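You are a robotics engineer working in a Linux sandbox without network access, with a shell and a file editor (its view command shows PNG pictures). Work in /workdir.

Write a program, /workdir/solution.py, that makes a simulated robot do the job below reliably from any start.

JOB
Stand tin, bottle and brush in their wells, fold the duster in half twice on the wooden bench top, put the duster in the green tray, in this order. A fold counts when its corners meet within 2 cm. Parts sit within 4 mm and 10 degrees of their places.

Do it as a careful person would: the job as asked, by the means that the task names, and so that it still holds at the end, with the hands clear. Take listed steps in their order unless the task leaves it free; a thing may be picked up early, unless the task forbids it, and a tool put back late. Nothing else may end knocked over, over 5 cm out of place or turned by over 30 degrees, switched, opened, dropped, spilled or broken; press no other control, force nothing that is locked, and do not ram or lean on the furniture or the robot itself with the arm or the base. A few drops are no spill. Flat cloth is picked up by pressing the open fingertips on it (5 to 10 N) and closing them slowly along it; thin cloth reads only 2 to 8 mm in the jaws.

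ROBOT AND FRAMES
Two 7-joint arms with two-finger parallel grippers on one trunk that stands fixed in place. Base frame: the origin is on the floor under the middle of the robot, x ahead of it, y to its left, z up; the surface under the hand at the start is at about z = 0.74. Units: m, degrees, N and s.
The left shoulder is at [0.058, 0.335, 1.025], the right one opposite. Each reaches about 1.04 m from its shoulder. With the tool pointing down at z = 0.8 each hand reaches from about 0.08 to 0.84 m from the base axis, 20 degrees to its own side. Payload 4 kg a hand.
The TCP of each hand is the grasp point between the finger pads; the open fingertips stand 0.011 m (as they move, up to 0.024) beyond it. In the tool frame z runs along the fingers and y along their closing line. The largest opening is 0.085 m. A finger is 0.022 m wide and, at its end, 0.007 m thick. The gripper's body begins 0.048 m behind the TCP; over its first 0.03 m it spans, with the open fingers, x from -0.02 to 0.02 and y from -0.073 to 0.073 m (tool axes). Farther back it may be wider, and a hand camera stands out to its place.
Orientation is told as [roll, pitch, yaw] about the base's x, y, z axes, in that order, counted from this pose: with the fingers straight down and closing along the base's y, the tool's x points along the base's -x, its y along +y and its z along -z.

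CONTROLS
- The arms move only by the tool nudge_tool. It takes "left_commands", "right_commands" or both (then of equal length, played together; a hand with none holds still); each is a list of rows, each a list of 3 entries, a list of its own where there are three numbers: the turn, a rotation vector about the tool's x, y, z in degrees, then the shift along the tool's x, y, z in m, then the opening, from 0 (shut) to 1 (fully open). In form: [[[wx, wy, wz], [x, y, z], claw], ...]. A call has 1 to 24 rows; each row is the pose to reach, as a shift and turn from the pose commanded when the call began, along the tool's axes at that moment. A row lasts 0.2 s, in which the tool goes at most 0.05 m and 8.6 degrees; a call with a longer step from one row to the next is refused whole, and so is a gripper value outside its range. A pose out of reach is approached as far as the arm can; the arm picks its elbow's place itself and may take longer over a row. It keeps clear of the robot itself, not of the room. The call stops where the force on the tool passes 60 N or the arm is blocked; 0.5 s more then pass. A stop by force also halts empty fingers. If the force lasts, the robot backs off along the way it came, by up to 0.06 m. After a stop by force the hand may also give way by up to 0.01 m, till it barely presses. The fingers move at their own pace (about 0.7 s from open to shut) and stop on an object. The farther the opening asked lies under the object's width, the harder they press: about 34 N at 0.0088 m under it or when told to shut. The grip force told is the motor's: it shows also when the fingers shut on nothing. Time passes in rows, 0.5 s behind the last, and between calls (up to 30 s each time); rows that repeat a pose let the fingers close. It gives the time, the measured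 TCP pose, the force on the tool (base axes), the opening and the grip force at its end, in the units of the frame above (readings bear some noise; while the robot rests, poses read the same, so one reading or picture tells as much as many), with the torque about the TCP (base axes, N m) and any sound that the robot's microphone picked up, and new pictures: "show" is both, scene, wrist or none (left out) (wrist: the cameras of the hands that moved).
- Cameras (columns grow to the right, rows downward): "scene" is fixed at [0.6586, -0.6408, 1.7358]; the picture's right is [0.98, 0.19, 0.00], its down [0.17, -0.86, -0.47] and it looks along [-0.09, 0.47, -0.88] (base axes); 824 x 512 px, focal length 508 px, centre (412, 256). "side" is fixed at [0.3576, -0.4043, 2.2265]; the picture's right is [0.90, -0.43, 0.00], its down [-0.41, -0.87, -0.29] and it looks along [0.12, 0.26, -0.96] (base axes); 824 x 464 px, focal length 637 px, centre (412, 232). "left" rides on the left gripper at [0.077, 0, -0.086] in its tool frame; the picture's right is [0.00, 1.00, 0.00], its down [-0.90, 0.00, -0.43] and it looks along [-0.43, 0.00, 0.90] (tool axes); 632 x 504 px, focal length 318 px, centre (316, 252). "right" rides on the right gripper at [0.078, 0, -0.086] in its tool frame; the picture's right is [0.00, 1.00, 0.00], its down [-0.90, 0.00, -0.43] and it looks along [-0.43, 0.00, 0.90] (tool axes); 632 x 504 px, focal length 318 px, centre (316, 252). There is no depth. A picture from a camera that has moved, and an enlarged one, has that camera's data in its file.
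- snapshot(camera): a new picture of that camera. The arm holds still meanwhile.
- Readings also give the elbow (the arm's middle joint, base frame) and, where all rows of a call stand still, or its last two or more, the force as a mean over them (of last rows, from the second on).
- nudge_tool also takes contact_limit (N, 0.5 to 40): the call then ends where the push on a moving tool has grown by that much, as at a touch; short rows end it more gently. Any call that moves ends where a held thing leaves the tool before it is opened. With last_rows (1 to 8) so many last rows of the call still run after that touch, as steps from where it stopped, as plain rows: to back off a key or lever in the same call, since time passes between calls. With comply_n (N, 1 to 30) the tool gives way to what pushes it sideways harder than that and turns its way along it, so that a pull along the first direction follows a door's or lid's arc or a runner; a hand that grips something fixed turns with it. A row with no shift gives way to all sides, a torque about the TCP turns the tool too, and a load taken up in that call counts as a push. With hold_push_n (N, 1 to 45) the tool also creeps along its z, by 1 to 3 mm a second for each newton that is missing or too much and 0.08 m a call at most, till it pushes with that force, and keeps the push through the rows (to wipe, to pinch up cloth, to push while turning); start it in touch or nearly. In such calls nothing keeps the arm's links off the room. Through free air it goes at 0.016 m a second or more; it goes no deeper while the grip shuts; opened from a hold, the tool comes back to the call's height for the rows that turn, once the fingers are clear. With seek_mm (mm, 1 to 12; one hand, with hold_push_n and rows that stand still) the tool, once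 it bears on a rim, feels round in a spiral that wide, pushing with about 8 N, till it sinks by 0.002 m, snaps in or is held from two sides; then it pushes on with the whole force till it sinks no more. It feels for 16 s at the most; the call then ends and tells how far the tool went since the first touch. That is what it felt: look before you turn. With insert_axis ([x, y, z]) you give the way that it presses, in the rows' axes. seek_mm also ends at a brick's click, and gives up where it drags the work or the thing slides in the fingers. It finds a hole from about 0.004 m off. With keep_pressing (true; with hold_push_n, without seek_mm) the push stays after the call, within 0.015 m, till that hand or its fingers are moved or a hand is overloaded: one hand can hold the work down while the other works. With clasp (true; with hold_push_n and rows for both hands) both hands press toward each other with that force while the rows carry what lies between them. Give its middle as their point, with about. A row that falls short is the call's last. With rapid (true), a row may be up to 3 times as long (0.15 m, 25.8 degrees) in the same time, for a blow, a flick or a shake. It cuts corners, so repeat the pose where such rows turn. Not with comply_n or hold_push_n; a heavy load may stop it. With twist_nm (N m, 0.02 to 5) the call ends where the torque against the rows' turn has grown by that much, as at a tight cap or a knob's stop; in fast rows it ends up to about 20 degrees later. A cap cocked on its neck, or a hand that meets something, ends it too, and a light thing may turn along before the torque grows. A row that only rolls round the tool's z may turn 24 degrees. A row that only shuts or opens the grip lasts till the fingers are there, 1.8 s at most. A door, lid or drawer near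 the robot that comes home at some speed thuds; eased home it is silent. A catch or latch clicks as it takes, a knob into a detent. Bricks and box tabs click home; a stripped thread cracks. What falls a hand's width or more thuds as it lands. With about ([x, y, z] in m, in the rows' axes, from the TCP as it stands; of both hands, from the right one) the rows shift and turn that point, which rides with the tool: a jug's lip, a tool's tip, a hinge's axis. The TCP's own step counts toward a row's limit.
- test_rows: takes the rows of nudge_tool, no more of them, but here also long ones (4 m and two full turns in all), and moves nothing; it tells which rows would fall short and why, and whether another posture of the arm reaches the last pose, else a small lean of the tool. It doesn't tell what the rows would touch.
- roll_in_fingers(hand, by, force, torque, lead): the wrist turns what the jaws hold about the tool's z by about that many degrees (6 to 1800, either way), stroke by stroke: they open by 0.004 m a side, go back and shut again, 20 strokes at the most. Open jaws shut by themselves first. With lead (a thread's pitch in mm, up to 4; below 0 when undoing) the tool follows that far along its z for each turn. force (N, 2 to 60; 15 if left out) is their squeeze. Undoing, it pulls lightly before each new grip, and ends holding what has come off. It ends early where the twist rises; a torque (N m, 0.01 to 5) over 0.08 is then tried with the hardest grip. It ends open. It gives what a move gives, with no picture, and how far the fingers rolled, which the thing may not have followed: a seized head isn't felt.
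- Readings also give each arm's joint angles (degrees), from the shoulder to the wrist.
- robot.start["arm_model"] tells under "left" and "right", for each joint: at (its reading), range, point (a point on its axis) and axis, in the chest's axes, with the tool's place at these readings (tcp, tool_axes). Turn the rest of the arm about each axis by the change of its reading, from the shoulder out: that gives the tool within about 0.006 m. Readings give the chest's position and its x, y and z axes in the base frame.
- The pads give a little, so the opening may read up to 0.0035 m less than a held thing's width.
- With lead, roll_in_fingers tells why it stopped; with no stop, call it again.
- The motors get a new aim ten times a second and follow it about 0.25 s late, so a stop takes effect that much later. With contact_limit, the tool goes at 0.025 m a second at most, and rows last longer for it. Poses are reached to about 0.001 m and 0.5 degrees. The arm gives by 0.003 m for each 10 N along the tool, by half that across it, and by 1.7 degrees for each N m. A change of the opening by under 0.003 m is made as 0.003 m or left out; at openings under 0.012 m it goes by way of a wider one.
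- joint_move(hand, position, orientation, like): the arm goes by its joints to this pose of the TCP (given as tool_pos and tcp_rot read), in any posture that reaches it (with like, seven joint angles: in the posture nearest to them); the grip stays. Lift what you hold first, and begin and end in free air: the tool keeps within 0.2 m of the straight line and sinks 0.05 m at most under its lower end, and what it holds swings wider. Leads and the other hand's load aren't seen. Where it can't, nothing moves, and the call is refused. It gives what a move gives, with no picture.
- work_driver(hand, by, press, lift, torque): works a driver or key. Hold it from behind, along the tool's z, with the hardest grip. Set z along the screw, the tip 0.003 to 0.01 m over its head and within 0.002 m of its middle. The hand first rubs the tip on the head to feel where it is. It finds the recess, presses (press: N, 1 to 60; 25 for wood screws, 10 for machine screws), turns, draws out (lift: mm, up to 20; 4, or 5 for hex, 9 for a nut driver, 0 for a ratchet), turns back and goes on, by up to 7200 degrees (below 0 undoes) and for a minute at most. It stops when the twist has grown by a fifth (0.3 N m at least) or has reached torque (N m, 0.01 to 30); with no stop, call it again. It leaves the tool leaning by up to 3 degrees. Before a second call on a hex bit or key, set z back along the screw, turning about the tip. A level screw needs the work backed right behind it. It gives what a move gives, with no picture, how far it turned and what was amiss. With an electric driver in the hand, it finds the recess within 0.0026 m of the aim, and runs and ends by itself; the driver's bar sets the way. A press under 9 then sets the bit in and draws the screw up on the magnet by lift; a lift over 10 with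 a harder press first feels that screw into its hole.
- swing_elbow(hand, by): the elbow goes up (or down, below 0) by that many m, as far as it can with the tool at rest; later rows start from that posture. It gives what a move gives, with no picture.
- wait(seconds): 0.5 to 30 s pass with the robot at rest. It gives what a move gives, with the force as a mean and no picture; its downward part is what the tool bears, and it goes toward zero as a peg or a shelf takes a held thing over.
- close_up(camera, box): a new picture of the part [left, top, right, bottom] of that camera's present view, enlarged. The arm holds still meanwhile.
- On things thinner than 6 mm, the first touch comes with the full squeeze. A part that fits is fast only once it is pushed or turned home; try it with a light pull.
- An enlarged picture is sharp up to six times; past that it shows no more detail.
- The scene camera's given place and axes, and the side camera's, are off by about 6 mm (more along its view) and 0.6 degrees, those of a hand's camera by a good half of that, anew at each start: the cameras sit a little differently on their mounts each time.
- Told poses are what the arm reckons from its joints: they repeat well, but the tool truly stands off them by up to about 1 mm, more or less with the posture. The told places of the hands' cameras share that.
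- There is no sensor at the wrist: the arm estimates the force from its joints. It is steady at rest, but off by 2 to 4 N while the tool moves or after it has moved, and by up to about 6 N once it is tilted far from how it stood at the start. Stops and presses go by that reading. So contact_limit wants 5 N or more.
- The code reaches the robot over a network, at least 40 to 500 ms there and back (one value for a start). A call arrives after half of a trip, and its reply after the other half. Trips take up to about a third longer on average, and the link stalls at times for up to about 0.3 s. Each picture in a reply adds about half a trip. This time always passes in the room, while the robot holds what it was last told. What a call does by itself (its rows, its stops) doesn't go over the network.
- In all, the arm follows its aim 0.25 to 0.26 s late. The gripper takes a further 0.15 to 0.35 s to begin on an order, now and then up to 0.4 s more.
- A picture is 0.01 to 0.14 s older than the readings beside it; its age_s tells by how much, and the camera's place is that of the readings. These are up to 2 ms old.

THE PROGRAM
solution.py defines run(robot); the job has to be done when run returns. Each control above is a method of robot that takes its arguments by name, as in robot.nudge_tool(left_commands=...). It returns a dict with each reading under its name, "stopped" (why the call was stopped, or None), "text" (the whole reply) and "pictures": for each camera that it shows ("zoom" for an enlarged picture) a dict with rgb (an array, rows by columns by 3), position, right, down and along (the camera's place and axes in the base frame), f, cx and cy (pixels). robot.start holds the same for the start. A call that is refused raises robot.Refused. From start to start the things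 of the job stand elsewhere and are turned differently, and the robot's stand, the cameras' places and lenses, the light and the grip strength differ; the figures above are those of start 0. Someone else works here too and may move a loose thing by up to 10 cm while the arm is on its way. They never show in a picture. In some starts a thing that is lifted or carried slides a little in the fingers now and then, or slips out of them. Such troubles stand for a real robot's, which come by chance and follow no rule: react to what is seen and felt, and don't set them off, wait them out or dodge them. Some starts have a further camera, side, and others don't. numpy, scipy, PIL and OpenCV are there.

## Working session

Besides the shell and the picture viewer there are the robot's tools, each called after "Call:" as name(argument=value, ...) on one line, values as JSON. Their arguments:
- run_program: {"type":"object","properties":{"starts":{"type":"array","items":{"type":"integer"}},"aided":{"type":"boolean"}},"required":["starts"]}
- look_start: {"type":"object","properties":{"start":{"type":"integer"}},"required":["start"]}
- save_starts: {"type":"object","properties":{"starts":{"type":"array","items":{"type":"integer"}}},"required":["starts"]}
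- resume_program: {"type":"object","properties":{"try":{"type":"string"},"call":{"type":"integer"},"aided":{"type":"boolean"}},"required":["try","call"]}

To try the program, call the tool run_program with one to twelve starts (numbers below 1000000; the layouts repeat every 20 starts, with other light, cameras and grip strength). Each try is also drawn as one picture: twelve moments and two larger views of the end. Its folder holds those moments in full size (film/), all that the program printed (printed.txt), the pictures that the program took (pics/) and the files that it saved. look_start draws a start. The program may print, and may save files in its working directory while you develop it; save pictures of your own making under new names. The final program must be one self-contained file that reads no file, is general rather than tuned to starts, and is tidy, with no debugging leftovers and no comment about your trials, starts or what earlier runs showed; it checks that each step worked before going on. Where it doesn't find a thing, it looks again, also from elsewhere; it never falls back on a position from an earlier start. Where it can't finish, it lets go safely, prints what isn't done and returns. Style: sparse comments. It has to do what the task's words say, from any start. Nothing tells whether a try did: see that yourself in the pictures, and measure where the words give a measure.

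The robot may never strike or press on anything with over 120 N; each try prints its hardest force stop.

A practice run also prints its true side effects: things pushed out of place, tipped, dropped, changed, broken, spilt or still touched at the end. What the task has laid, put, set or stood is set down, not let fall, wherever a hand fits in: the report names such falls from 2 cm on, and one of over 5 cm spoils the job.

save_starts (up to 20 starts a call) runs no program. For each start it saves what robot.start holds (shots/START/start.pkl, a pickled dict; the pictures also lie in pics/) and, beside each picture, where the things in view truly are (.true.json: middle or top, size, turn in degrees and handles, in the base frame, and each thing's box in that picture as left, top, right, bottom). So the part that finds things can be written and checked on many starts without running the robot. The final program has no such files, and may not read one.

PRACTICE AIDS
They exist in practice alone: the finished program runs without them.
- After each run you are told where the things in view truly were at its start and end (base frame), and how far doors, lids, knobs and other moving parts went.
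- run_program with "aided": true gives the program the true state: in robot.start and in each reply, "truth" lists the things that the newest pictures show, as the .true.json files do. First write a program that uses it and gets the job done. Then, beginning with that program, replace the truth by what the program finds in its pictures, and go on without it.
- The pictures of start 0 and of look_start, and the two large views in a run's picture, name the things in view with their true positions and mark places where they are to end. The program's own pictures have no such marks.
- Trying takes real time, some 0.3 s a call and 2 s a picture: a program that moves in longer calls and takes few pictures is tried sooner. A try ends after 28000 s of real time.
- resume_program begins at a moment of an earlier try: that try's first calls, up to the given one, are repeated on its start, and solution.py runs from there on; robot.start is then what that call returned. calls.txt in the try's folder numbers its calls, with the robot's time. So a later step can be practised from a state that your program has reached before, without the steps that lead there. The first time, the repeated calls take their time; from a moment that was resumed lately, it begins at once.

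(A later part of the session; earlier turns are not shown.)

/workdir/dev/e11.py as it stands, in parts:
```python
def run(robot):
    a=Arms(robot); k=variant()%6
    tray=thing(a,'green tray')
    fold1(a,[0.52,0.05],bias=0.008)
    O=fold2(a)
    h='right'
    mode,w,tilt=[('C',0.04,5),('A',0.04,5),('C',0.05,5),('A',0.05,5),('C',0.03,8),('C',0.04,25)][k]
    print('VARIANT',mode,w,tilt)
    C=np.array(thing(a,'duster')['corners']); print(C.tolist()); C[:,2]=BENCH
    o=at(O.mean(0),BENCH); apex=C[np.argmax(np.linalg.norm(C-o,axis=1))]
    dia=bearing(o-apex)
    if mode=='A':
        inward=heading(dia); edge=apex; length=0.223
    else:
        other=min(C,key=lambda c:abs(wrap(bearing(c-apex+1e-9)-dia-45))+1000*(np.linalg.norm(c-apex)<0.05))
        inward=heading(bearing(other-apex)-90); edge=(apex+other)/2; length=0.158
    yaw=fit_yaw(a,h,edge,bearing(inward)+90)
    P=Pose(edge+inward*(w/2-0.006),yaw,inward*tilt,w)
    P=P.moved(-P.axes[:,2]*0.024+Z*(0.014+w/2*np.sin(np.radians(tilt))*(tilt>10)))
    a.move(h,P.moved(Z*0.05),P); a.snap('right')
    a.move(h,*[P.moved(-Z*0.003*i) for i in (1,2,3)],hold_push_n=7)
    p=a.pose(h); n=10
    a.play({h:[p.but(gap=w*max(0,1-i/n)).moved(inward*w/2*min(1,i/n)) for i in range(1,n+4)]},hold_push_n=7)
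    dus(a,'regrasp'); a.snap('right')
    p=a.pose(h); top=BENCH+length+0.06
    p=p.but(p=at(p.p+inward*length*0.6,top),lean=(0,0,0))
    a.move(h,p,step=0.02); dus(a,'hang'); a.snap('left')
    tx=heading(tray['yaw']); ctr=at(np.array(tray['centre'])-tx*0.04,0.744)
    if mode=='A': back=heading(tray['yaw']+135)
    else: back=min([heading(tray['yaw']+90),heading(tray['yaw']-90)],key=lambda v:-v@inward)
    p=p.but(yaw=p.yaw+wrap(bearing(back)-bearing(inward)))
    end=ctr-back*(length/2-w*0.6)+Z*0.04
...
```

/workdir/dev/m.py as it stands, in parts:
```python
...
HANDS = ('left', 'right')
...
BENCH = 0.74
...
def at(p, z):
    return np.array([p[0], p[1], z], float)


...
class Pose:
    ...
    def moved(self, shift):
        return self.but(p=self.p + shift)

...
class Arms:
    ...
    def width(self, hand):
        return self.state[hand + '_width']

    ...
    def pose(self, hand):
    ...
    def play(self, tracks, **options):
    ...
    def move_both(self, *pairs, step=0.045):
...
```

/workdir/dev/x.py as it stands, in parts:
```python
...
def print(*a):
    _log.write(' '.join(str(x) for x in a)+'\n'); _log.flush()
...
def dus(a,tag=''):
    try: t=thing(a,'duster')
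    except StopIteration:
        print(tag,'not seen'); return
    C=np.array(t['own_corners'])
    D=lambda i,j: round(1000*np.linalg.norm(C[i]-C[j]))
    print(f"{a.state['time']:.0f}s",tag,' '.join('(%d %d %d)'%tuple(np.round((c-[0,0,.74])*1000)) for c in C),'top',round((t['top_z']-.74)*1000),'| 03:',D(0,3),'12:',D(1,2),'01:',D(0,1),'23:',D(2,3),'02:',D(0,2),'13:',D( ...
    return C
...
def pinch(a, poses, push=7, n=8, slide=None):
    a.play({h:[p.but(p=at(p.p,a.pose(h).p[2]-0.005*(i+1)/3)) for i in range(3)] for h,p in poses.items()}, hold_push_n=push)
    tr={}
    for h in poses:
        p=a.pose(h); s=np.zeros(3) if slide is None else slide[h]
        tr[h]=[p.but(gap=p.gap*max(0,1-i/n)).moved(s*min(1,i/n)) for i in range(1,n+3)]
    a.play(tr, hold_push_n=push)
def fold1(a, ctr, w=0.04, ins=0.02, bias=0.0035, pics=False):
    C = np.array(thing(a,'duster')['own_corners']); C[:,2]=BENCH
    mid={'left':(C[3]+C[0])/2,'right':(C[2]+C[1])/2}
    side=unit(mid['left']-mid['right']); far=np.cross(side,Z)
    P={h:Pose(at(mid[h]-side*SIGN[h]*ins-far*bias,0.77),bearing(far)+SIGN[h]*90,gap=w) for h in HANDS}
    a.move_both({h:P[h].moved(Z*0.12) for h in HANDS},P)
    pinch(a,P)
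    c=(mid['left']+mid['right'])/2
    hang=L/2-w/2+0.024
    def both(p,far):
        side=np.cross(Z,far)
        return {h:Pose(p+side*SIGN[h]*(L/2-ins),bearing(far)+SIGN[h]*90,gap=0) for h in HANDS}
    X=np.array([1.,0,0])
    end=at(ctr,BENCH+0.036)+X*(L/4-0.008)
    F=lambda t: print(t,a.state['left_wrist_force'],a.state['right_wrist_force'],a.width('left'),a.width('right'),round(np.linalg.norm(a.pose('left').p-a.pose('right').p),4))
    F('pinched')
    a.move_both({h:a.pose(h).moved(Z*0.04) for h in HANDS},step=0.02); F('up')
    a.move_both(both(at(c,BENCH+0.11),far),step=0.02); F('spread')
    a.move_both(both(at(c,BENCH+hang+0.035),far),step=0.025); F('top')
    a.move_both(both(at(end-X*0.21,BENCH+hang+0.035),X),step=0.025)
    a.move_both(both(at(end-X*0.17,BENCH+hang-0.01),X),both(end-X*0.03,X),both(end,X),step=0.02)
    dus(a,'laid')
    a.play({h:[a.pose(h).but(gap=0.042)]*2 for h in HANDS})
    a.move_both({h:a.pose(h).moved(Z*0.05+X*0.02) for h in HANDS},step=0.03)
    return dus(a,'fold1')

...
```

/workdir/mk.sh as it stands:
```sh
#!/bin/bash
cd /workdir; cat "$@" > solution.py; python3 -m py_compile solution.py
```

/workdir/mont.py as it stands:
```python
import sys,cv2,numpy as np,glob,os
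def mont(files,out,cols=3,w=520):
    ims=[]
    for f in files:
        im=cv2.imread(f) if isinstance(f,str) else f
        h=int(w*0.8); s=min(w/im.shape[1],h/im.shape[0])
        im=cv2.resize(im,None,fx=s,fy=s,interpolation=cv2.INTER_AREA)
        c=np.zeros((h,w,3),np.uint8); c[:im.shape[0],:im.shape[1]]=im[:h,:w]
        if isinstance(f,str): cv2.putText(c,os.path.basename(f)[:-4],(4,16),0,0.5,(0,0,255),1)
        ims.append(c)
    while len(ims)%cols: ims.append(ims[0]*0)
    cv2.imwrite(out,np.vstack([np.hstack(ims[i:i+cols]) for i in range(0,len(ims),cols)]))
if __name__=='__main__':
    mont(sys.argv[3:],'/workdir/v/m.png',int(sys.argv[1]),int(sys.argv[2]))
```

```bash
cd /workdir; for s in 12 32 52 72 92 112; do echo == $s; grep -v '^\[\[' runs/013_start$s/log.txt | grep -v -e pinched -e '^up' -e laid -e ' pinch'; done; python3 mont.py 6 300 $(for s in 12 32 52 72 92 112; do ls runs/013_start$s/pics/*.png | grep -v /000_ ; done)
```

```text
== 12
spread [-0.3, -1.9, 1.5] [0.3, 0.2, -0.1] 0.0021 0.0021 0.2749
top [1.9, -0.2, -0.8] [1.9, -0.3, -0.8] 0.0021 0.0021 0.2748
27s fold1 (465 214 3) (463 -105 3) (432 -107 1) (436 211 1) top 13 | 03: 29 12: 31 01: 319 23: 318 02: 323 13: 317 w 0.042 0.042
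46s hang (535 67 47) (569 40 65) (621 53 38) (564 64 23) top 251 | 03: 38 12: 60 01: 47 23: 60 02: 88 13: 49 w 0.0849 0.0036
56s fold2 (465 127 3) (512 114 1) (530 173 4) (467 155 2) top 26 | 03: 28 12: 62 01: 49 23: 66 02: 80 13: 61 w 0.0849 0.0852
VARIANT C 0.04 5
63s regrasp (462 126 3) (508 118 1) (522 177 4) (460 155 2) top 40 | 03: 29 12: 61 01: 47 23: 66 02: 79 13: 61 w 0.0849 0.0063
66s hang (491 126 56) (528 86 54) (559 122 1) (519 118 2) top 209 | 03: 61 12: 71 01: 55 23: 40 02: 88 13: 62 w 0.0849 0.0024
75s end (487 -168 8) (536 -224 5) (557 -157 47) (519 -142 42) top 47 | 03: 53 12: 82 01: 74 23: 41 02: 81 13: 92 w 0.0849 0.0852
== 32
spread [-0.7, 0.5, -0.9] [-0.7, 0.1, -3.5] 0.0023 0.0023 0.2753
top [-1.1, -1.7, -1.5] [-0.8, 1.4, -2.4] 0.0023 0.0023 0.2753
34s fold1 (465 214 3) (463 -105 3) (445 -116 1) (440 202 1) top 16 | 03: 28 12: 21 01: 319 23: 318 02: 331 13: 308 w 0.0425 0.0419
47s hang (562 73 59) (547 38 61) (553 49 30) (574 76 43) top 262 | 03: 20 12: 33 01: 38 23: 37 02: 39 13: 50 w 0.0848 0.0036
57s fold2 (482 122 5) (484 96 1) (481 137 2) (484 146 5) top 36 | 03: 24 12: 41 01: 26 23: 10 02: 15 13: 50 w 0.0848 0.0851
VARIANT A 0.04 5
64s regrasp (486 121 5) (484 96 1) (481 137 2) (487 144 5) top 29 | 03: 23 12: 41 01: 25 23: 10 02: 17 13: 48 w 0.0848 0.0036
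68s hang (468 131 89) (485 68 77) (473 102 48) (478 130 60) top 268 | 03: 31 12: 46 01: 66 23: 31 02: 50 13: 65 w 0.0848 0.0032
78s end (503 -178 8) (457 -217 5) (470 -162 9) (493 -154 10) top 36 | 03: 26 12: 57 01: 60 23: 24 02: 37 13: 73 w 0.0848 0.0851
== 52
STOP stopped in row 3 (right hand): the held thing left the tool; the commanded pose is now the measured one
spread [-1.0, 0.9, -2.2] [1.4, 1.3, -0.6] 0.0021 0.0 0.2752
top [-0.3, 1.2, -2.7] [2.1, 1.0, -0.6] 0.0021 0.0 0.2745
27s fold1 (482 279 1) (397 36 1) (613 176 1) (449 180 15) top 50 | 03: 105 12: 257 01: 257 23: 165 02: 167 13: 154 w 0.0421 0.0421
41s hang (561 92 47) (540 33 66) (597 119 239) (497 125 107) top 260 | 03: 94 12: 201 01: 65 23: 166 02: 197 13: 110 w 0.0853 0.0036
52s fold2 (501 151 1) (545 60 1) (654 41 1) (475 50 10) top 55 | 03: 105 12: 111 01: 101 23: 179 02: 188 13: 71 w 0.0853 0.0848
VARIANT C 0.05 5
60s regrasp (487 140 1) (546 67 0) (655 58 4) (496 51 30) top 42 | 03: 94 12: 109 01: 94 23: 161 02: 187 13: 60 w 0.0853 0.0068
63s hang (539 203 106) (500 119 48) (579 153 1) (536 139 164) top 199 | 03: 86 12: 98 01: 109 23: 169 02: 123 13: 123 w 0.0853 0.0044
73s end (462 -206 22) (511 -204 5) (548 -152 26) (472 -298 7) top 61 | 03: 94 12: 67 01: 52 23: 166 02: 102 13: 102 w 0.0853 0.0853
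== 72
spread [0.8, -4.5, -0.3] [1.2, 0.6, -2.4] 0.0016 0.0023 0.2743
top [0.4, -0.5, -1.3] [-0.7, 0.2, 0.1] 0.0016 0.0023 0.2768
26s fold1 (462 209 2) (466 -111 3) (444 -121 1) (434 197 1) top 18 | 03: 30 12: 24 01: 320 23: 318 02: 330 13: 310 w 0.0416 0.0423
40s hang (534 58 50) (570 39 62) (584 47 33) (532 51 30) top 254 | 03: 21 12: 33 01: 42 23: 52 02: 54 13: 51 w 0.0851 0.0037
50s fold2 (448 113 3) (499 125 1) (504 164 3) (443 131 4) top 23 | 03: 19 12: 39 01: 52 23: 69 02: 76 13: 56 w 0.0851 0.0851
VARIANT A 0.05 5
57s regrasp (448 113 3) (500 126 1) (504 165 4) (443 131 4) top 28 | 03: 19 12: 39 01: 54 23: 70 02: 76 13: 57 w 0.0851 0.0069
60s hang (467 102 84) (495 104 89) (509 130 62) (469 102 59) top 279 | 03: 25 12: 40 01: 29 23: 49 02: 55 13: 40 w 0.0851 0.0064
70s end (473 -198 8) (504 -204 5) (505 -151 9) (457 -179 9) top 42 | 03: 25 12: 53 01: 32 23: 56 02: 57 13: 53 w 0.0851 0.0851
== 92
spread [0.5, -0.6, 0.0] [-0.6, 0.5, 0.7] 0.002 0.002 0.274
top [0.8, -0.8, -0.3] [0.9, 1.5, -0.2] 0.002 0.002 0.2746
28s fold1 (462 212 3) (462 -104 3) (440 -110 1) (438 207 1) top 16 | 03: 25 12: 23 01: 316 23: 317 02: 323 13: 312 w 0.042 0.042
44s hang (558 84 49) (535 11 73) (560 18 46) (570 47 31) top 254 | 03: 43 12: 37 01: 80 23: 34 02: 66 13: 65 w 0.0852 0.0032
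55s fold2 (492 146 6) (484 75 1) (491 127 1) (511 154 5) top 30 | 03: 21 12: 52 01: 72 23: 34 02: 20 13: 84 w 0.0852 0.0848
VARIANT C 0.03 8
62s regrasp (496 161 9) (487 96 1) (496 148 1) (517 174 6) top 30 | 03: 25 12: 53 01: 66 23: 34 02: 15 13: 84 w 0.0852 0.0016
65s hang (539 78 21) (573 51 60) (501 129 1) (503 162 5) top 201 | 03: 93 12: 121 01: 58 23: 33 02: 67 13: 142 w 0.0852 0.0016
76s end (526 -150 5) (593 -220 5) (650 -69 7) (517 -60 1) top 46 | 03: 91 12: 161 01: 97 23: 133 02: 148 13: 177 w 0.0852 0.0852
== 112
spread [0.1, -2.1, 0.3] [-0.2, 1.7, 0.2] 0.0015 0.002 0.2754
top [0.1, -1.3, 0.0] [0.1, 0.7, -0.1] 0.0015 0.002 0.2746
36s fold1 (454 204 2) (473 -111 3) (463 -127 1) (428 186 1) top 24 | 03: 32 12: 19 01: 316 23: 315 02: 331 13: 300 w 0.0415 0.042
57s hang (515 63 62) (586 7 81) (611 22 55) (552 63 36) top 263 | 03: 45 12: 39 01: 92 23: 74 02: 105 13: 79 w 0.0853 0.0032
69s fold2 (453 89 2) (523 90 3) (577 127 1) (472 132 6) top 33 | 03: 47 12: 65 01: 70 23: 105 02: 130 13: 66 w 0.0853 0.0853
VARIANT C 0.04 25
78s regrasp (453 92 2) (524 96 4) (578 131 1) (471 135 6) top 48 | 03: 47 12: 64 01: 71 23: 107 02: 131 13: 66 w 0.0853 0.0032
82s hang (482 73 52) (533 79 66) (568 117 18) (516 117 17) top 228 | 03: 66 12: 71 01: 53 23: 52 02: 102 13: 64 w 0.0853 0.0027
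93s end (477 -172 5) (536 -200 5) (574 -157 20) (528 -148 22) top 45 | 03: 59 12: 59 01: 65 23: 47 02: 99 13: 55 w 0.0853 0.0853
```

View /workdir/v/m.png

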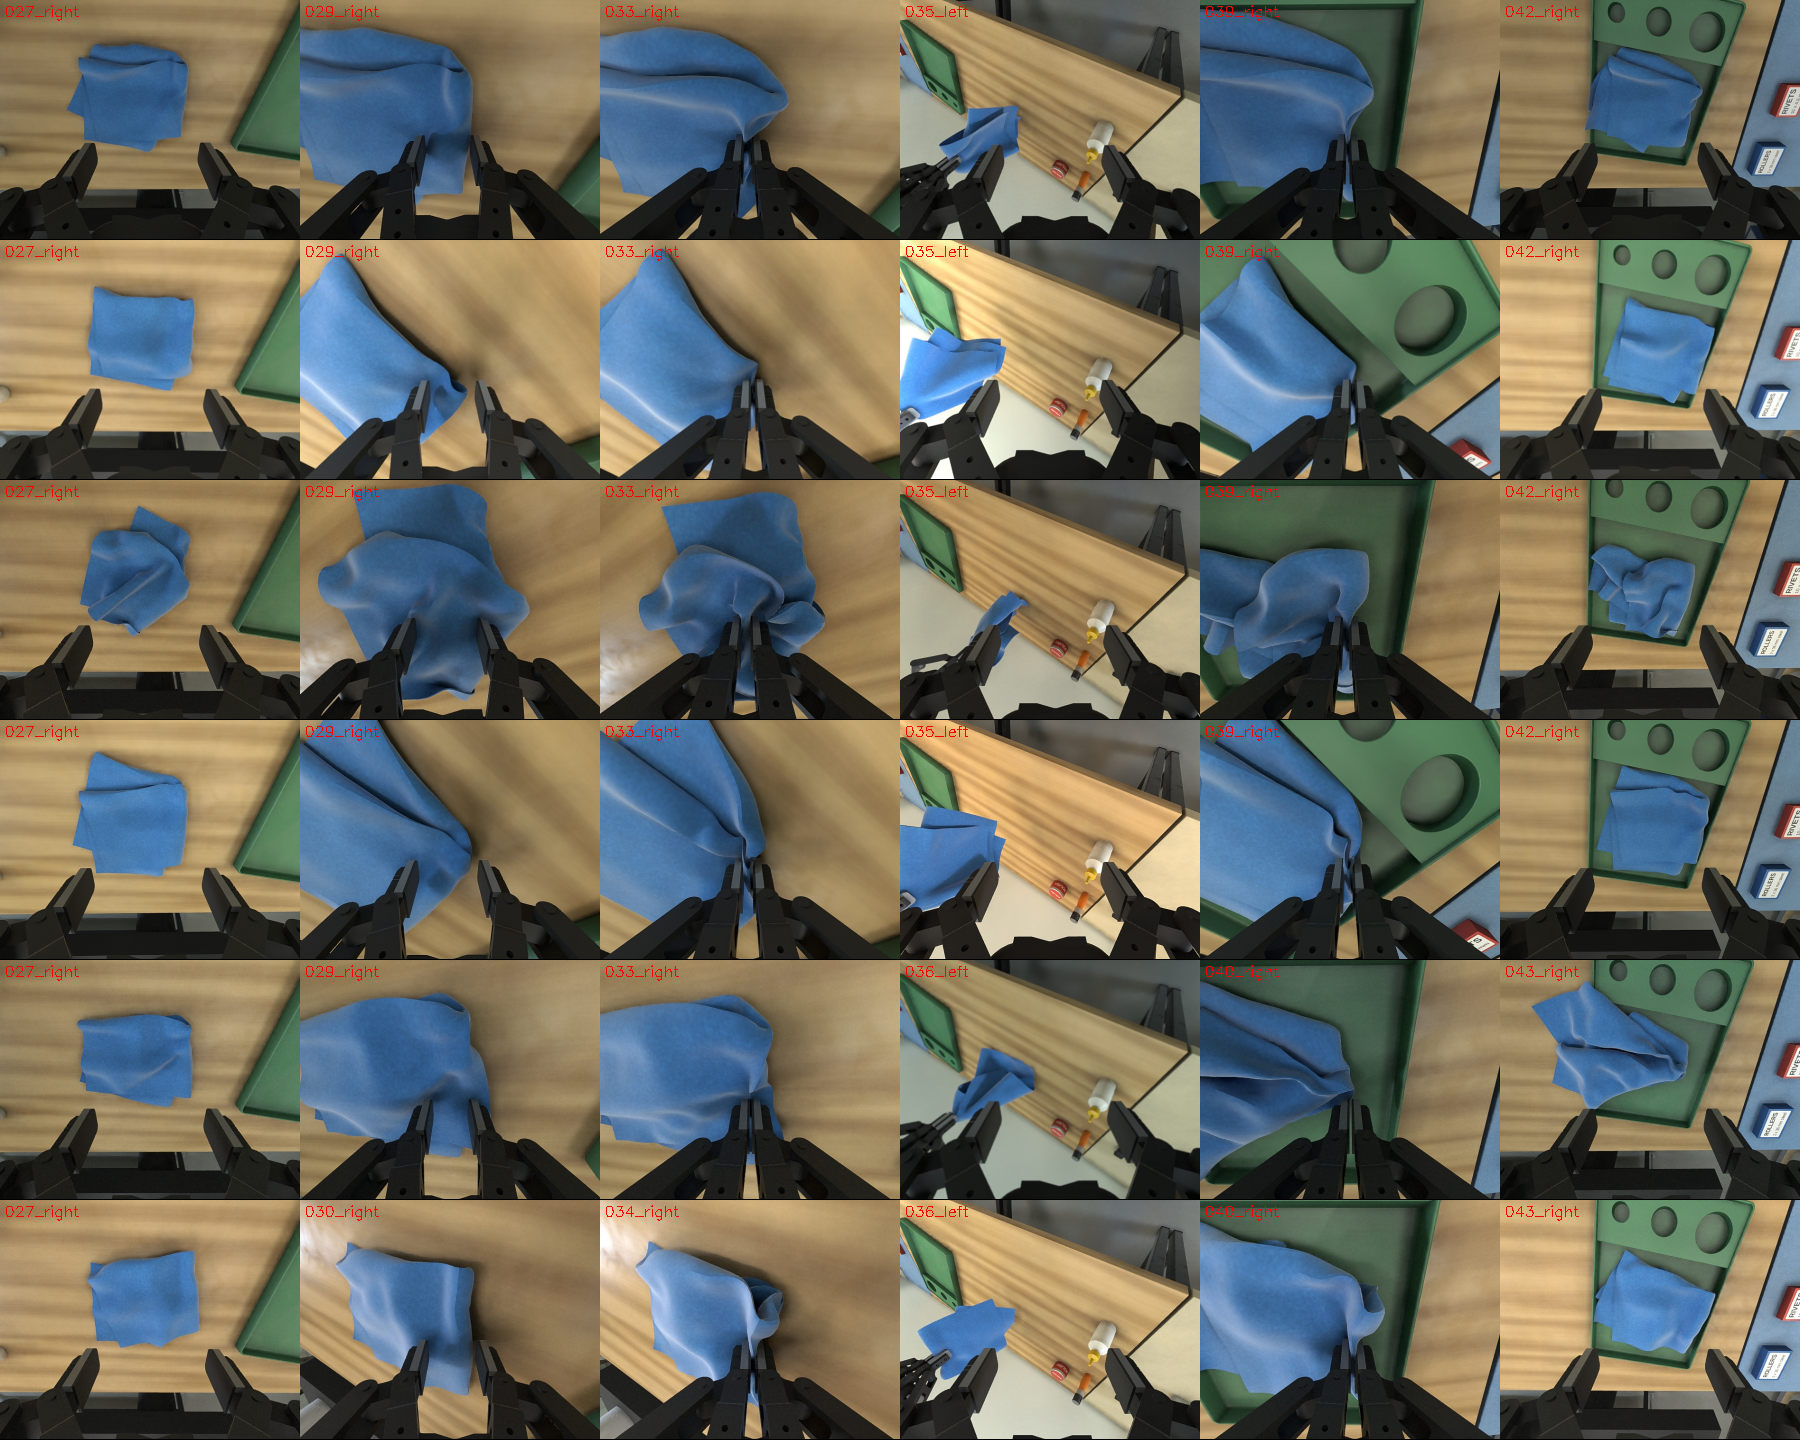

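```bash
cd /workdir && for s in 12 32 52; do echo == $s; cut -c1-210 runs/007_start$s/log.txt; done; grep -h -e pinched -e '^up' runs/013*/log.txt
```

```text
== 12
pinch 15.4 ([0.0027, 0.0027], [7.6, 4.3]) [[0.5348, 0.1974, 0.7655], [0.5639, -0.0657, 0.7657]]
pinched [[0.392, 0.213, 0.741], [0.427, -0.104, 0.741], [0.706, -0.079, 0.741], [0.669, 0.237, 0.741]] top 0.76 open 0.9 d03 278 d12 280 d01 319 d23 318 d02 429 d13 418
hang [[0.456, 0.217, 0.749], [0.499, -0.098, 0.748], [0.517, -0.098, 0.749], [0.478, 0.215, 0.751]] top 0.907 open 0.08 d03 22 d12 18 d01 318 d23 315 d02 321 d13 314
laid [[0.516, 0.223, 0.742], [0.55, -0.094, 0.742], [0.555, -0.096, 0.741], [0.526, 0.221, 0.741]] top 0.767 open 0.5 d03 10 d12 5 d01 319 d23 318 d02 321 d13 316
opened [[0.516, 0.223, 0.742], [0.55, -0.094, 0.742], [0.555, -0.096, 0.741], [0.526, 0.221, 0.741]] top 0.753 open 0.52 d03 10 d12 5 d01 319 d23 318 d02 321 d13 316
end [[0.516, 0.223, 0.742], [0.55, -0.094, 0.742], [0.555, -0.096, 0.741], [0.526, 0.221, 0.741]] top 0.753 open 0.52 d03 10 d12 5 d01 319 d23 318 d02 321 d13 316
[[0.516, 0.223, 0.742], [0.55, -0.094, 0.742], [0.706, -0.077, 0.753], [0.673, 0.237, 0.753]]
== 32
pinch 14.7 ([0.0023, 0.0029], [26.9, 27.0]) [[0.5347, 0.1969, 0.7654], [0.5629, -0.0652, 0.7661]]
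pinched [[0.406, 0.215, 0.741], [0.439, -0.102, 0.741], [0.69, -0.082, 0.742], [0.661, 0.235, 0.741]] top 0.76 open 0.83 d03 256 d12 252 d01 319 d23 318 d02 411 d13 404
hang [[0.474, 0.221, 0.755], [0.508, -0.096, 0.754], [0.525, -0.109, 0.749], [0.52, 0.209, 0.741]] top 0.895 open 0.15 d03 50 d12 22 d01 319 d23 318 d02 334 d13 306
laid [[0.526, 0.225, 0.747], [0.559, -0.092, 0.741], [0.592, -0.099, 0.741], [0.535, 0.211, 0.741]] top 0.767 open 0.45 d03 18 d12 34 d01 319 d23 315 d02 331 d13 304
opened [[0.526, 0.225, 0.747], [0.558, -0.091, 0.741], [0.591, -0.099, 0.741], [0.535, 0.211, 0.741]] top 0.77 open 0.48 d03 18 d12 34 d01 318 d23 315 d02 331 d13 303
end [[0.526, 0.225, 0.747], [0.558, -0.091, 0.741], [0.591, -0.099, 0.741], [0.535, 0.211, 0.741]] top 0.77 open 0.48 d03 18 d12 34 d01 318 d23 315 d02 331 d13 303
[[0.526, 0.225, 0.747], [0.558, -0.091, 0.741], [0.695, -0.072, 0.742], [0.667, 0.236, 0.749]]
== 52
pinch 16.1 ([0.0057, 0.0023], [2.9, 25.4]) [[0.5362, 0.1869, 0.7649], [0.5638, -0.0562, 0.7651]]
pinched [[0.396, 0.213, 0.741], [0.43, -0.104, 0.741], [0.707, -0.077, 0.742], [0.666, 0.237, 0.741]] top 0.761 open 0.89 d03 271 d12 278 d01 319 d23 317 d02 425 d13 415
hang [[0.475, 0.221, 0.746], [0.512, -0.095, 0.743], [0.534, -0.094, 0.746], [0.485, 0.216, 0.747]] top 0.903 open 0.1 d03 11 d12 22 d01 318 d23 314 d02 320 d13 312
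laid [[0.497, 0.221, 0.741], [0.534, -0.092, 0.741], [0.576, -0.09, 0.741], [0.509, 0.218, 0.741]] top 0.768 open 0.47 d03 12 d12 42 d01 315 d23 315 d02 321 d13 311
opened [[0.497, 0.221, 0.741], [0.533, -0.091, 0.741], [0.575, -0.09, 0.741], [0.509, 0.218, 0.741]] top 0.757 open 0.5 d03 12 d12 42 d01 314 d23 315 d02 321 d13 310
end [[0.497, 0.221, 0.741], [0.533, -0.091, 0.741], [0.575, -0.09, 0.741], [0.509, 0.218, 0.741]] top 0.757 open 0.5 d03 12 d12 42 d01 314 d23 315 d02 321 d13 310
[[0.497, 0.221, 0.741], [0.533, -0.091, 0.741], [0.687, -0.077, 0.757], [0.653, 0.237, 0.755]]
pinched [-0.7, -0.8, 8.3] [-2.2, -0.2, 7.0] 0.002 0.0045 0.2653
up [1.1, -1.3, 0.2] [-0.8, -0.1, 0.0] 0.0015 0.002 0.2654
pinched [-0.2, -0.7, 7.4] [0.9, 1.0, 7.4] 0.0057 0.0051 0.2658
up [2.4, 1.1, 1.2] [0.5, 0.1, -0.1] 0.0021 0.0021 0.2671
pinched [-4.7, -2.0, 6.7] [-3.3, -0.3, 7.1] 0.0052 0.0059 0.2651
up [-1.7, 0.1, -0.5] [1.2, -1.5, -1.5] 0.0023 0.0023 0.2657
pinched [-0.3, -0.9, 7.2] [0.3, 0.1, 7.6] 0.0021 0.0065 0.2657
up [-0.4, -0.2, -1.1] [-0.6, 1.7, -0.7] 0.0021 0.0 0.2666
pinched [0.2, -1.2, 7.8] [-1.2, -1.0, 7.8] 0.0021 0.0039 0.2634
up [0.5, -0.7, 0.4] [-0.2, -1.3, -0.9] 0.0021 0.0023 0.2652
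pinched [0.7, -0.5, 5.6] [-0.4, 0.0, 7.9] 0.002 0.006 0.2655
up [0.8, -0.1, -0.7] [-0.4, 0.0, 0.4] 0.002 0.002 0.2666
```

```bash
cd /workdir && python3 - <<'EOF'
s=open('dev/x.py').read()
s=s.replace("    a.play(tr, hold_push_n=push)\n","""    a.play(tr, hold_push_n=push)
    settle(a,poses)
def settle(a,hs):
    W=lambda:[(a.width(h),a.state[h+'_gripper_force'],round(a.state[h+'_wrist_force'][2])) for h in hs]
    w0=W()
    a.play({h:[a.pose(h).moved(Z*0.002)]*3 for h in hs})
    print('settle',w0,W())
""")
s=s.replace("bias=0.0035, pics=False","bias=0.0, high=0.036, slope=0.85")
s=s.replace("""    a.move_both({h:a.pose(h).moved(Z*0.04) for h in HANDS},step=0.02); F('up')
    a.move_both(both(at(c,BENCH+0.11),far),step=0.02); F('spread')
    a.move_both(both(at(c,BENCH+hang+0.035),far),step=0.025); F('top')
""","""    a.move_both(both(at(c,BENCH+hang+0.035),far),step=0.025)
""").replace("    F('pinched')\n","")
s=s.replace("""    a.move_both(both(at(end-X*0.17,BENCH+hang-0.01),X),both(end-X*0.03,X),both(end,X),step=0.02)
""","""    dus(a,'hang1')
    last=at(end-X*(high-0.036)*slope,BENCH+high)
    a.move_both(both(at(end-X*0.17,BENCH+hang-0.01),X),both(last-X*0.03,X),both(last,X),both(end,X),step=0.02)
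""").replace("    dus(a,'laid')\n","")
open('dev/x.py','w').write(s)
s=open('dev/e11.py').read()
s=s.replace("fold1(a,[0.52,0.05],bias=0.008)","w1,high,slope=[(0.04,0.09,0.85),(0.04,0.12,0.85),(0.05,0.09,0.7),(0.06,0.09,0.85),(0.07,0.09,0.85),(0.04,0.065,0.7)][k]; print('V1',w1,high,slope)\n    fold1(a,[0.52,0.05],w=w1,high=high,slope=slope)")
s=s.replace("[('C',0.04,5),('A',0.04,5),('C',0.05,5),('A',0.05,5),('C',0.03,8),('C',0.04,25)]","[('C',0.05,5),('A',0.05,5),('C',0.06,5),('A',0.06,5),('A',0.07,5),('C',0.07,5)]")
s=s.replace("    dus(a,'regrasp')","    settle(a,[h]); dus(a,'regrasp')")
open('dev/e11.py','w').write(s)
EOF
./mk.sh dev/m.py dev/x.py dev/e11.py
```

```text
(no output)
```

Call:
run_program(starts=[12,32,52,72,92,112], aided=true)

```text
start 12: the program ran to its end; ended at 71 s after 32 calls; force stops 0; side effects: none; picture: runs/014_start12/film.png
truly, at the start (base frame, m): green tray middle [0.578, -0.259, 0.752], turned -11.0 degrees; polish tin middle [0.668, 0.288, 0.758], turned -98.0 degrees; oil bottle middle [0.441, 0.335, 0.789], turned 40.0 degrees; track brush middle [0.632, 0.363, 0.783], turned 88.0 degrees; duster middle [0.549, 0.067, 0.742], its own corners [[0.375, 0.207, 0.741], [0.407, -0.104, 0.741], [0.724, -0.07, 0.742], [0.689, 0.227, 0.741]], 98% lying open; wooden bench top top [0.562, -0.025, 0.74], turned 90.0 degrees; green tray top [0.539, -0.251, 0.744], turned -11.0 degrees; guide block middle [0.545, 0.455, 0.751], turned -90.0 degrees; guide block middle [0.615, 0.455, 0.751], turned -90.0 degrees; sash stile middle [0.615, 0.53, 0.8], turned -180.0 degrees; sash roller middle [0.52, 0.54, 0.758], turned -90.0 degrees; sash stile middle [0.615, 0.615, 0.8], turned -180.0 degrees; dust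 seal middle [0.44, 0.625, 0.752], turned -90.0 degrees; sash roller middle [0.52, 0.625, 0.758], turned -90.0 degrees
truly, at the end (base frame, m): green tray middle [0.578, -0.259, 0.752], turned -11.0 degrees; polish tin middle [0.668, 0.288, 0.758], turned -98.0 degrees; oil bottle middle [0.441, 0.335, 0.789], turned 40.0 degrees; track brush middle [0.632, 0.363, 0.783], turned 88.0 degrees; duster middle [0.537, -0.252, 0.749], its own corners [[0.462, -0.181, 0.759], [0.481, -0.164, 0.746], [0.483, -0.159, 0.749], [0.486, -0.16, 0.751]], 27% lying open; wooden bench top top [0.562, -0.025, 0.74], turned 90.0 degrees; green tray top [0.539, -0.251, 0.744], turned -11.0 degrees; rivet carton middle [0.56, -0.51, 0.748], turned 0.0 degrees; guide block middle [0.545, 0.455, 0.751], turned -90.0 degrees; roller carton middle [0.425, -0.51, 0.75], turned 0.0 degrees; guide block middle [0.615, 0.455, 0.751], turned -90.0 degrees; sash stile middle [0.615, 0.53, 0.8], turned -180.0 degrees; sash roller middle [0.52, 0.625, 0.758], turned -90.0 degrees; brown card box inner wall middle [0.515, -0.621, 0.741], turned to -0.0 degrees (shut 90.0, open 0.0); brown card box wall top middle [0.515, -0.65, 0.741], turned to -0.0 degrees (shut 90.0, open 0.0); sash stile middle [0.615, 0.615, 0.8], turned -180.0 degrees
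truly, parts that move: brown card box inner wall turns from 90 (shut) to 0 (open) degrees: -0 at the start, -0 to -0 on the way, -0 at the end; brown card box front wall turns from 90 (shut) to 0 (open) degrees: -0 at the start, -0 to -0 on the way, -0 at the end; brown card box left front ear turns from 90 (shut) to 0 (open) degrees: -0 at the start, -0 to -0 on the way, -0 at the end; brown card box wall top turns from 90 (shut) to 0 (open) degrees: -0 at the start, -0 to -0 on the way, -0 at the end

start 32: the program ran to its end; ended at 79 s after 32 calls; force stops 0; side effects: none; picture: runs/014_start32/film.png
truly, at the start (base frame, m): green tray middle [0.578, -0.258, 0.752], turned -11.0 degrees; polish tin middle [0.668, 0.288, 0.758], turned -98.0 degrees; oil bottle middle [0.441, 0.335, 0.789], turned 40.0 degrees; track brush middle [0.632, 0.363, 0.783], turned 88.0 degrees; duster middle [0.549, 0.067, 0.742], its own corners [[0.375, 0.207, 0.741], [0.407, -0.104, 0.741], [0.724, -0.069, 0.742], [0.689, 0.227, 0.741]], 98% lying open; wooden bench top top [0.562, -0.025, 0.74], turned 90.0 degrees; green tray top [0.539, -0.251, 0.744], turned -11.0 degrees; guide block middle [0.545, 0.455, 0.751], turned -90.0 degrees; guide block middle [0.615, 0.455, 0.751], turned -90.0 degrees; sash stile middle [0.615, 0.53, 0.8], turned -180.0 degrees; rivet carton middle [0.56, -0.51, 0.748], turned 0.0 degrees; roller carton middle [0.425, -0.51, 0.75], turned 0.0 degrees; sash roller middle [0.52, 0.54, 0.758], turned -90.0 degrees
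truly, at the end (base frame, m): green tray middle [0.578, -0.258, 0.752], turned -11.0 degrees; polish tin middle [0.668, 0.288, 0.758], turned -98.0 degrees; oil bottle middle [0.441, 0.335, 0.789], turned 40.0 degrees; track brush middle [0.632, 0.363, 0.783], turned 88.0 degrees; duster middle [0.532, -0.267, 0.75], its own corners [[0.474, -0.182, 0.751], [0.447, -0.21, 0.747], [0.468, -0.176, 0.746], [0.482, -0.174, 0.748]], 27% lying open; wooden bench top top [0.562, -0.025, 0.74], turned 90.0 degrees; green tray top [0.539, -0.251, 0.744], turned -11.0 degrees; rivet carton middle [0.56, -0.51, 0.748], turned 0.0 degrees; guide block middle [0.545, 0.455, 0.751], turned -90.0 degrees; roller carton middle [0.425, -0.51, 0.75], turned 0.0 degrees; sash roller middle [0.52, 0.54, 0.758], turned -90.0 degrees; guide block middle [0.615, 0.455, 0.751], turned -90.0 degrees; dust seal middle [0.44, 0.625, 0.752], turned -90.0 degrees; sash stile middle [0.615, 0.53, 0.8], turned -180.0 degrees; brown card box inner wall middle [0.515, -0.621, 0.741], turned to -0.0 degrees (shut 90.0, open 0.0); sash roller middle [0.52, 0.625, 0.758], turned -90.0 degrees
truly, parts that move: brown card box inner wall turns from 90 (shut) to 0 (open) degrees: -0 at the start, -0 to -0 on the way, -0 at the end; brown card box wall top turns from 90 (shut) to 0 (open) degrees: -0 at the start, -0 to -0 on the way, -0 at the end; brown card box left front ear turns from 90 (shut) to 0 (open) degrees: -0 at the start, -0 to -0 on the way, -0 at the end; brown card box front wall turns from 90 (shut) to 0 (open) degrees: -0 at the start, -0 to -0 on the way, -0 at the end

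start 52: the program ran to its end; ended at 70 s after 32 calls; force stops 0; side effects: none; picture: runs/014_start52/film.png
truly, at the start (base frame, m): green tray middle [0.578, -0.258, 0.752], turned -11.0 degrees; polish tin middle [0.668, 0.288, 0.758], turned -98.0 degrees; oil bottle middle [0.441, 0.335, 0.789], turned 40.0 degrees; track brush middle [0.632, 0.363, 0.783], turned 88.0 degrees; duster middle [0.549, 0.067, 0.742], its own corners [[0.375, 0.207, 0.741], [0.407, -0.104, 0.741], [0.724, -0.069, 0.742], [0.689, 0.227, 0.741]], 98% lying open; wooden bench top top [0.562, -0.025, 0.74], turned 90.0 degrees; green tray top [0.539, -0.251, 0.744], turned -11.0 degrees; guide block middle [0.545, 0.455, 0.751], turned -90.0 degrees; guide block middle [0.615, 0.455, 0.751], turned -90.0 degrees; sash stile middle [0.615, 0.53, 0.8], turned -180.0 degrees; sash roller middle [0.52, 0.54, 0.758], turned -90.0 degrees; sash stile middle [0.615, 0.615, 0.8], turned -180.0 degrees
truly, at the end (base frame, m): green tray middle [0.578, -0.258, 0.752], turned -11.0 degrees; polish tin middle [0.668, 0.288, 0.758], turned -98.0 degrees; oil bottle middle [0.441, 0.335, 0.789], turned 40.0 degrees; track brush middle [0.632, 0.363, 0.783], turned 88.0 degrees; duster middle [0.541, -0.251, 0.752], its own corners [[0.455, -0.184, 0.752], [0.509, -0.163, 0.746], [0.489, -0.16, 0.746], [0.477, -0.162, 0.749]], 27% lying open; wooden bench top top [0.562, -0.025, 0.74], turned 90.0 degrees; green tray top [0.539, -0.251, 0.744], turned -11.0 degrees; rivet carton middle [0.56, -0.51, 0.748], turned 0.0 degrees; guide block middle [0.545, 0.455, 0.751], turned -90.0 degrees; roller carton middle [0.425, -0.51, 0.75], turned 0.0 degrees; sash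 roller middle [0.52, 0.54, 0.758], turned -90.0 degrees; guide block middle [0.615, 0.455, 0.751], turned -90.0 degrees; dust seal middle [0.44, 0.625, 0.752], turned -90.0 degrees; sash stile middle [0.615, 0.53, 0.8], turned -180.0 degrees; sash roller middle [0.52, 0.625, 0.758], turned -90.0 degrees; sash stile middle [0.615, 0.615, 0.8], turned -180.0 degrees

start 72: the program ran to its end; ended at 74 s after 32 calls; force stops 0; side effects: none; picture: runs/014_start72/film.png
truly, at the start (base frame, m): green tray middle [0.578, -0.259, 0.752], turned -11.0 degrees; polish tin middle [0.668, 0.288, 0.758], turned -98.0 degrees; oil bottle middle [0.441, 0.335, 0.789], turned 40.0 degrees; track brush middle [0.632, 0.363, 0.783], turned 88.0 degrees; duster middle [0.549, 0.067, 0.742], its own corners [[0.375, 0.207, 0.741], [0.407, -0.104, 0.741], [0.724, -0.07, 0.742], [0.689, 0.227, 0.741]], 98% lying open; wooden bench top top [0.562, -0.025, 0.74], turned 90.0 degrees; green tray top [0.539, -0.251, 0.744], turned -11.0 degrees; guide block middle [0.545, 0.455, 0.751], turned -90.0 degrees; guide block middle [0.615, 0.455, 0.751], turned -90.0 degrees; sash stile middle [0.615, 0.53, 0.8], turned -180.0 degrees; sash roller middle [0.52, 0.54, 0.758], turned -90.0 degrees
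truly, at the end (base frame, m): green tray middle [0.578, -0.259, 0.752], turned -11.0 degrees; polish tin middle [0.668, 0.288, 0.758], turned -98.0 degrees; oil bottle middle [0.441, 0.335, 0.789], turned 40.0 degrees; track brush middle [0.632, 0.363, 0.783], turned 88.0 degrees; duster middle [0.547, -0.27, 0.751], its own corners [[0.466, -0.191, 0.754], [0.5, -0.184, 0.747], [0.564, -0.175, 0.752], [0.475, -0.184, 0.752]], 28% lying open; wooden bench top top [0.562, -0.025, 0.74], turned 90.0 degrees; green tray top [0.539, -0.251, 0.744], turned -11.0 degrees; rivet carton middle [0.56, -0.51, 0.748], turned 0.0 degrees; guide block middle [0.545, 0.455, 0.751], turned -90.0 degrees; roller carton middle [0.425, -0.51, 0.75], turned 0.0 degrees; sash roller middle [0.52, 0.54, 0.758], turned -90.0 degrees; guide block middle [0.615, 0.455, 0.751], turned -90.0 degrees; dust seal middle [0.44, 0.625, 0.752], turned -90.0 degrees; sash stile middle [0.615, 0.53, 0.8], turned -180.0 degrees; brown card box inner wall middle [0.515, -0.621, 0.741], turned to -0.0 degrees (shut 90.0, open 0.0); sash roller middle [0.52, 0.625, 0.758], turned -90.0 degrees
truly, parts that move: brown card box inner wall turns from 90 (shut) to 0 (open) degrees: -0 at the start, -0 to -0 on the way, -0 at the end; brown card box wall top turns from 90 (shut) to 0 (open) degrees: -0 at the start, -0 to -0 on the way, -0 at the end; brown card box left front ear turns from 90 (shut) to 0 (open) degrees: -0 at the start, -0 to -0 on the way, -0 at the end; brown card box front wall turns from 90 (shut) to 0 (open) degrees: -0 at the start, -0 to -0 on the way, -0 at the end

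start 92: the program ran to its end; ended at 76 s after 32 calls; force stops 0; side effects: none; picture: runs/014_start92/film.png
truly, at the start (base frame, m): green tray middle [0.578, -0.258, 0.752], turned -11.0 degrees; polish tin middle [0.668, 0.288, 0.758], turned -98.0 degrees; oil bottle middle [0.441, 0.335, 0.789], turned 40.0 degrees; track brush middle [0.632, 0.363, 0.783], turned 88.0 degrees; duster middle [0.549, 0.067, 0.742], its own corners [[0.375, 0.207, 0.741], [0.407, -0.104, 0.741], [0.724, -0.069, 0.742], [0.689, 0.227, 0.741]], 98% lying open; wooden bench top top [0.562, -0.025, 0.74], turned 90.0 degrees; green tray top [0.539, -0.251, 0.744], turned -11.0 degrees; guide block middle [0.545, 0.455, 0.751], turned -90.0 degrees; guide block middle [0.615, 0.455, 0.751], turned -90.0 degrees; rivet carton middle [0.56, -0.51, 0.748], turned 0.0 degrees; roller carton middle [0.425, -0.51, 0.75], turned 0.0 degrees; sash stile middle [0.615, 0.53, 0.8], turned -180.0 degrees; sash roller middle [0.52, 0.54, 0.758], turned -90.0 degrees
truly, at the end (base frame, m): green tray middle [0.578, -0.258, 0.752], turned -11.0 degrees; polish tin middle [0.668, 0.288, 0.758], turned -98.0 degrees; oil bottle middle [0.441, 0.335, 0.789], turned 40.0 degrees; track brush middle [0.632, 0.363, 0.783], turned 88.0 degrees; duster middle [0.552, -0.257, 0.753], its own corners [[0.475, -0.182, 0.758], [0.486, -0.201, 0.745], [0.558, -0.154, 0.747], [0.49, -0.166, 0.747]], 26% lying open; wooden bench top top [0.562, -0.025, 0.74], turned 90.0 degrees; green tray top [0.539, -0.251, 0.744], turned -11.0 degrees; rivet carton middle [0.56, -0.51, 0.748], turned 0.0 degrees; guide block middle [0.545, 0.455, 0.751], turned -90.0 degrees; roller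 carton middle [0.425, -0.51, 0.75], turned 0.0 degrees; sash roller middle [0.52, 0.54, 0.758], turned -90.0 degrees; guide block middle [0.615, 0.455, 0.751], turned -90.0 degrees; dust seal middle [0.44, 0.625, 0.752], turned -90.0 degrees; sash stile middle [0.615, 0.53, 0.8], turned -180.0 degrees; brown card box inner wall middle [0.515, -0.621, 0.741], turned to -0.0 degrees (shut 90.0, open 0.0); sash roller middle [0.52, 0.625, 0.758], turned -90.0 degrees
truly, parts that move: brown card box inner wall turns from 90 (shut) to 0 (open) degrees: -0 at the start, -0 to -0 on the way, -0 at the end; brown card box wall top turns from 90 (shut) to 0 (open) degrees: -0 at the start, -0 to -0 on the way, -0 at the end; brown card box left front ear turns from 90 (shut) to 0 (open) degrees: -0 at the start, -0 to -0 on the way, -0 at the end; brown card box front wall turns from 90 (shut) to 0 (open) degrees: -0 at the start, -0 to -0 on the way, -0 at the end

start 112: the program ran to its end; ended at 80 s after 32 calls; force stops 0; side effects: none; picture: runs/014_start112/film.png
truly, at the start (base frame, m): green tray middle [0.578, -0.259, 0.752], turned -11.0 degrees; polish tin middle [0.668, 0.288, 0.758], turned -98.0 degrees; oil bottle middle [0.441, 0.335, 0.789], turned 40.0 degrees; track brush middle [0.632, 0.363, 0.783], turned 88.0 degrees; duster middle [0.549, 0.067, 0.742], its own corners [[0.375, 0.207, 0.741], [0.407, -0.104, 0.741], [0.724, -0.07, 0.742], [0.689, 0.227, 0.741]], 98% lying open; wooden bench top top [0.562, -0.025, 0.74], turned 90.0 degrees; green tray top [0.539, -0.251, 0.744], turned -11.0 degrees; guide block middle [0.545, 0.455, 0.751], turned -90.0 degrees; guide block middle [0.615, 0.455, 0.751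], turned -90.0 degrees; sash stile middle [0.615, 0.53, 0.8], turned -180.0 degrees; sash roller middle [0.52, 0.54, 0.758], turned -90.0 degrees; sash stile middle [0.615, 0.615, 0.8], turned -180.0 degrees
truly, at the end (base frame, m): green tray middle [0.578, -0.259, 0.752], turned -11.0 degrees; polish tin middle [0.668, 0.288, 0.758], turned -98.0 degrees; oil bottle middle [0.441, 0.335, 0.789], turned 40.0 degrees; track brush middle [0.632, 0.363, 0.783], turned 88.0 degrees; duster middle [0.543, -0.255, 0.752], its own corners [[0.446, -0.201, 0.745], [0.521, -0.161, 0.746], [0.506, -0.159, 0.75], [0.459, -0.181, 0.749]], 29% lying open; wooden bench top top [0.562, -0.025, 0.74], turned 90.0 degrees; green tray top [0.539, -0.251, 0.744], turned -11.0 degrees; rivet carton middle [0.56, -0.51, 0.748], turned 0.0 degrees; guide block middle [0.545, 0.455, 0.751], turned -90.0 degrees; roller carton middle [0.425, -0.51, 0.75], turned 0.0 degrees; sash roller middle [0.52, 0.54, 0.758], turned -90.0 degrees; guide block middle [0.615, 0.455, 0.751], turned -90.0 degrees; sash stile middle [0.615, 0.53, 0.8], turned -180.0 degrees; brown card box inner wall middle [0.515, -0.621, 0.741], turned to -0.0 degrees (shut 90.0, open 0.0); sash stile middle [0.615, 0.615, 0.8], turned -180.0 degrees
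truly, parts that move: brown card box inner wall turns from 90 (shut) to 0 (open) degrees: -0 at the start, -0 to -0 on the way, -0 at the end; brown card box wall top turns from 90 (shut) to 0 (open) degrees: -0 at the start, -0 to -0 on the way, -0 at the end; brown card box front wall turns from 90 (shut) to 0 (open) degrees: -0 at the start, -0 to -0 on the way, -0 at the end
```

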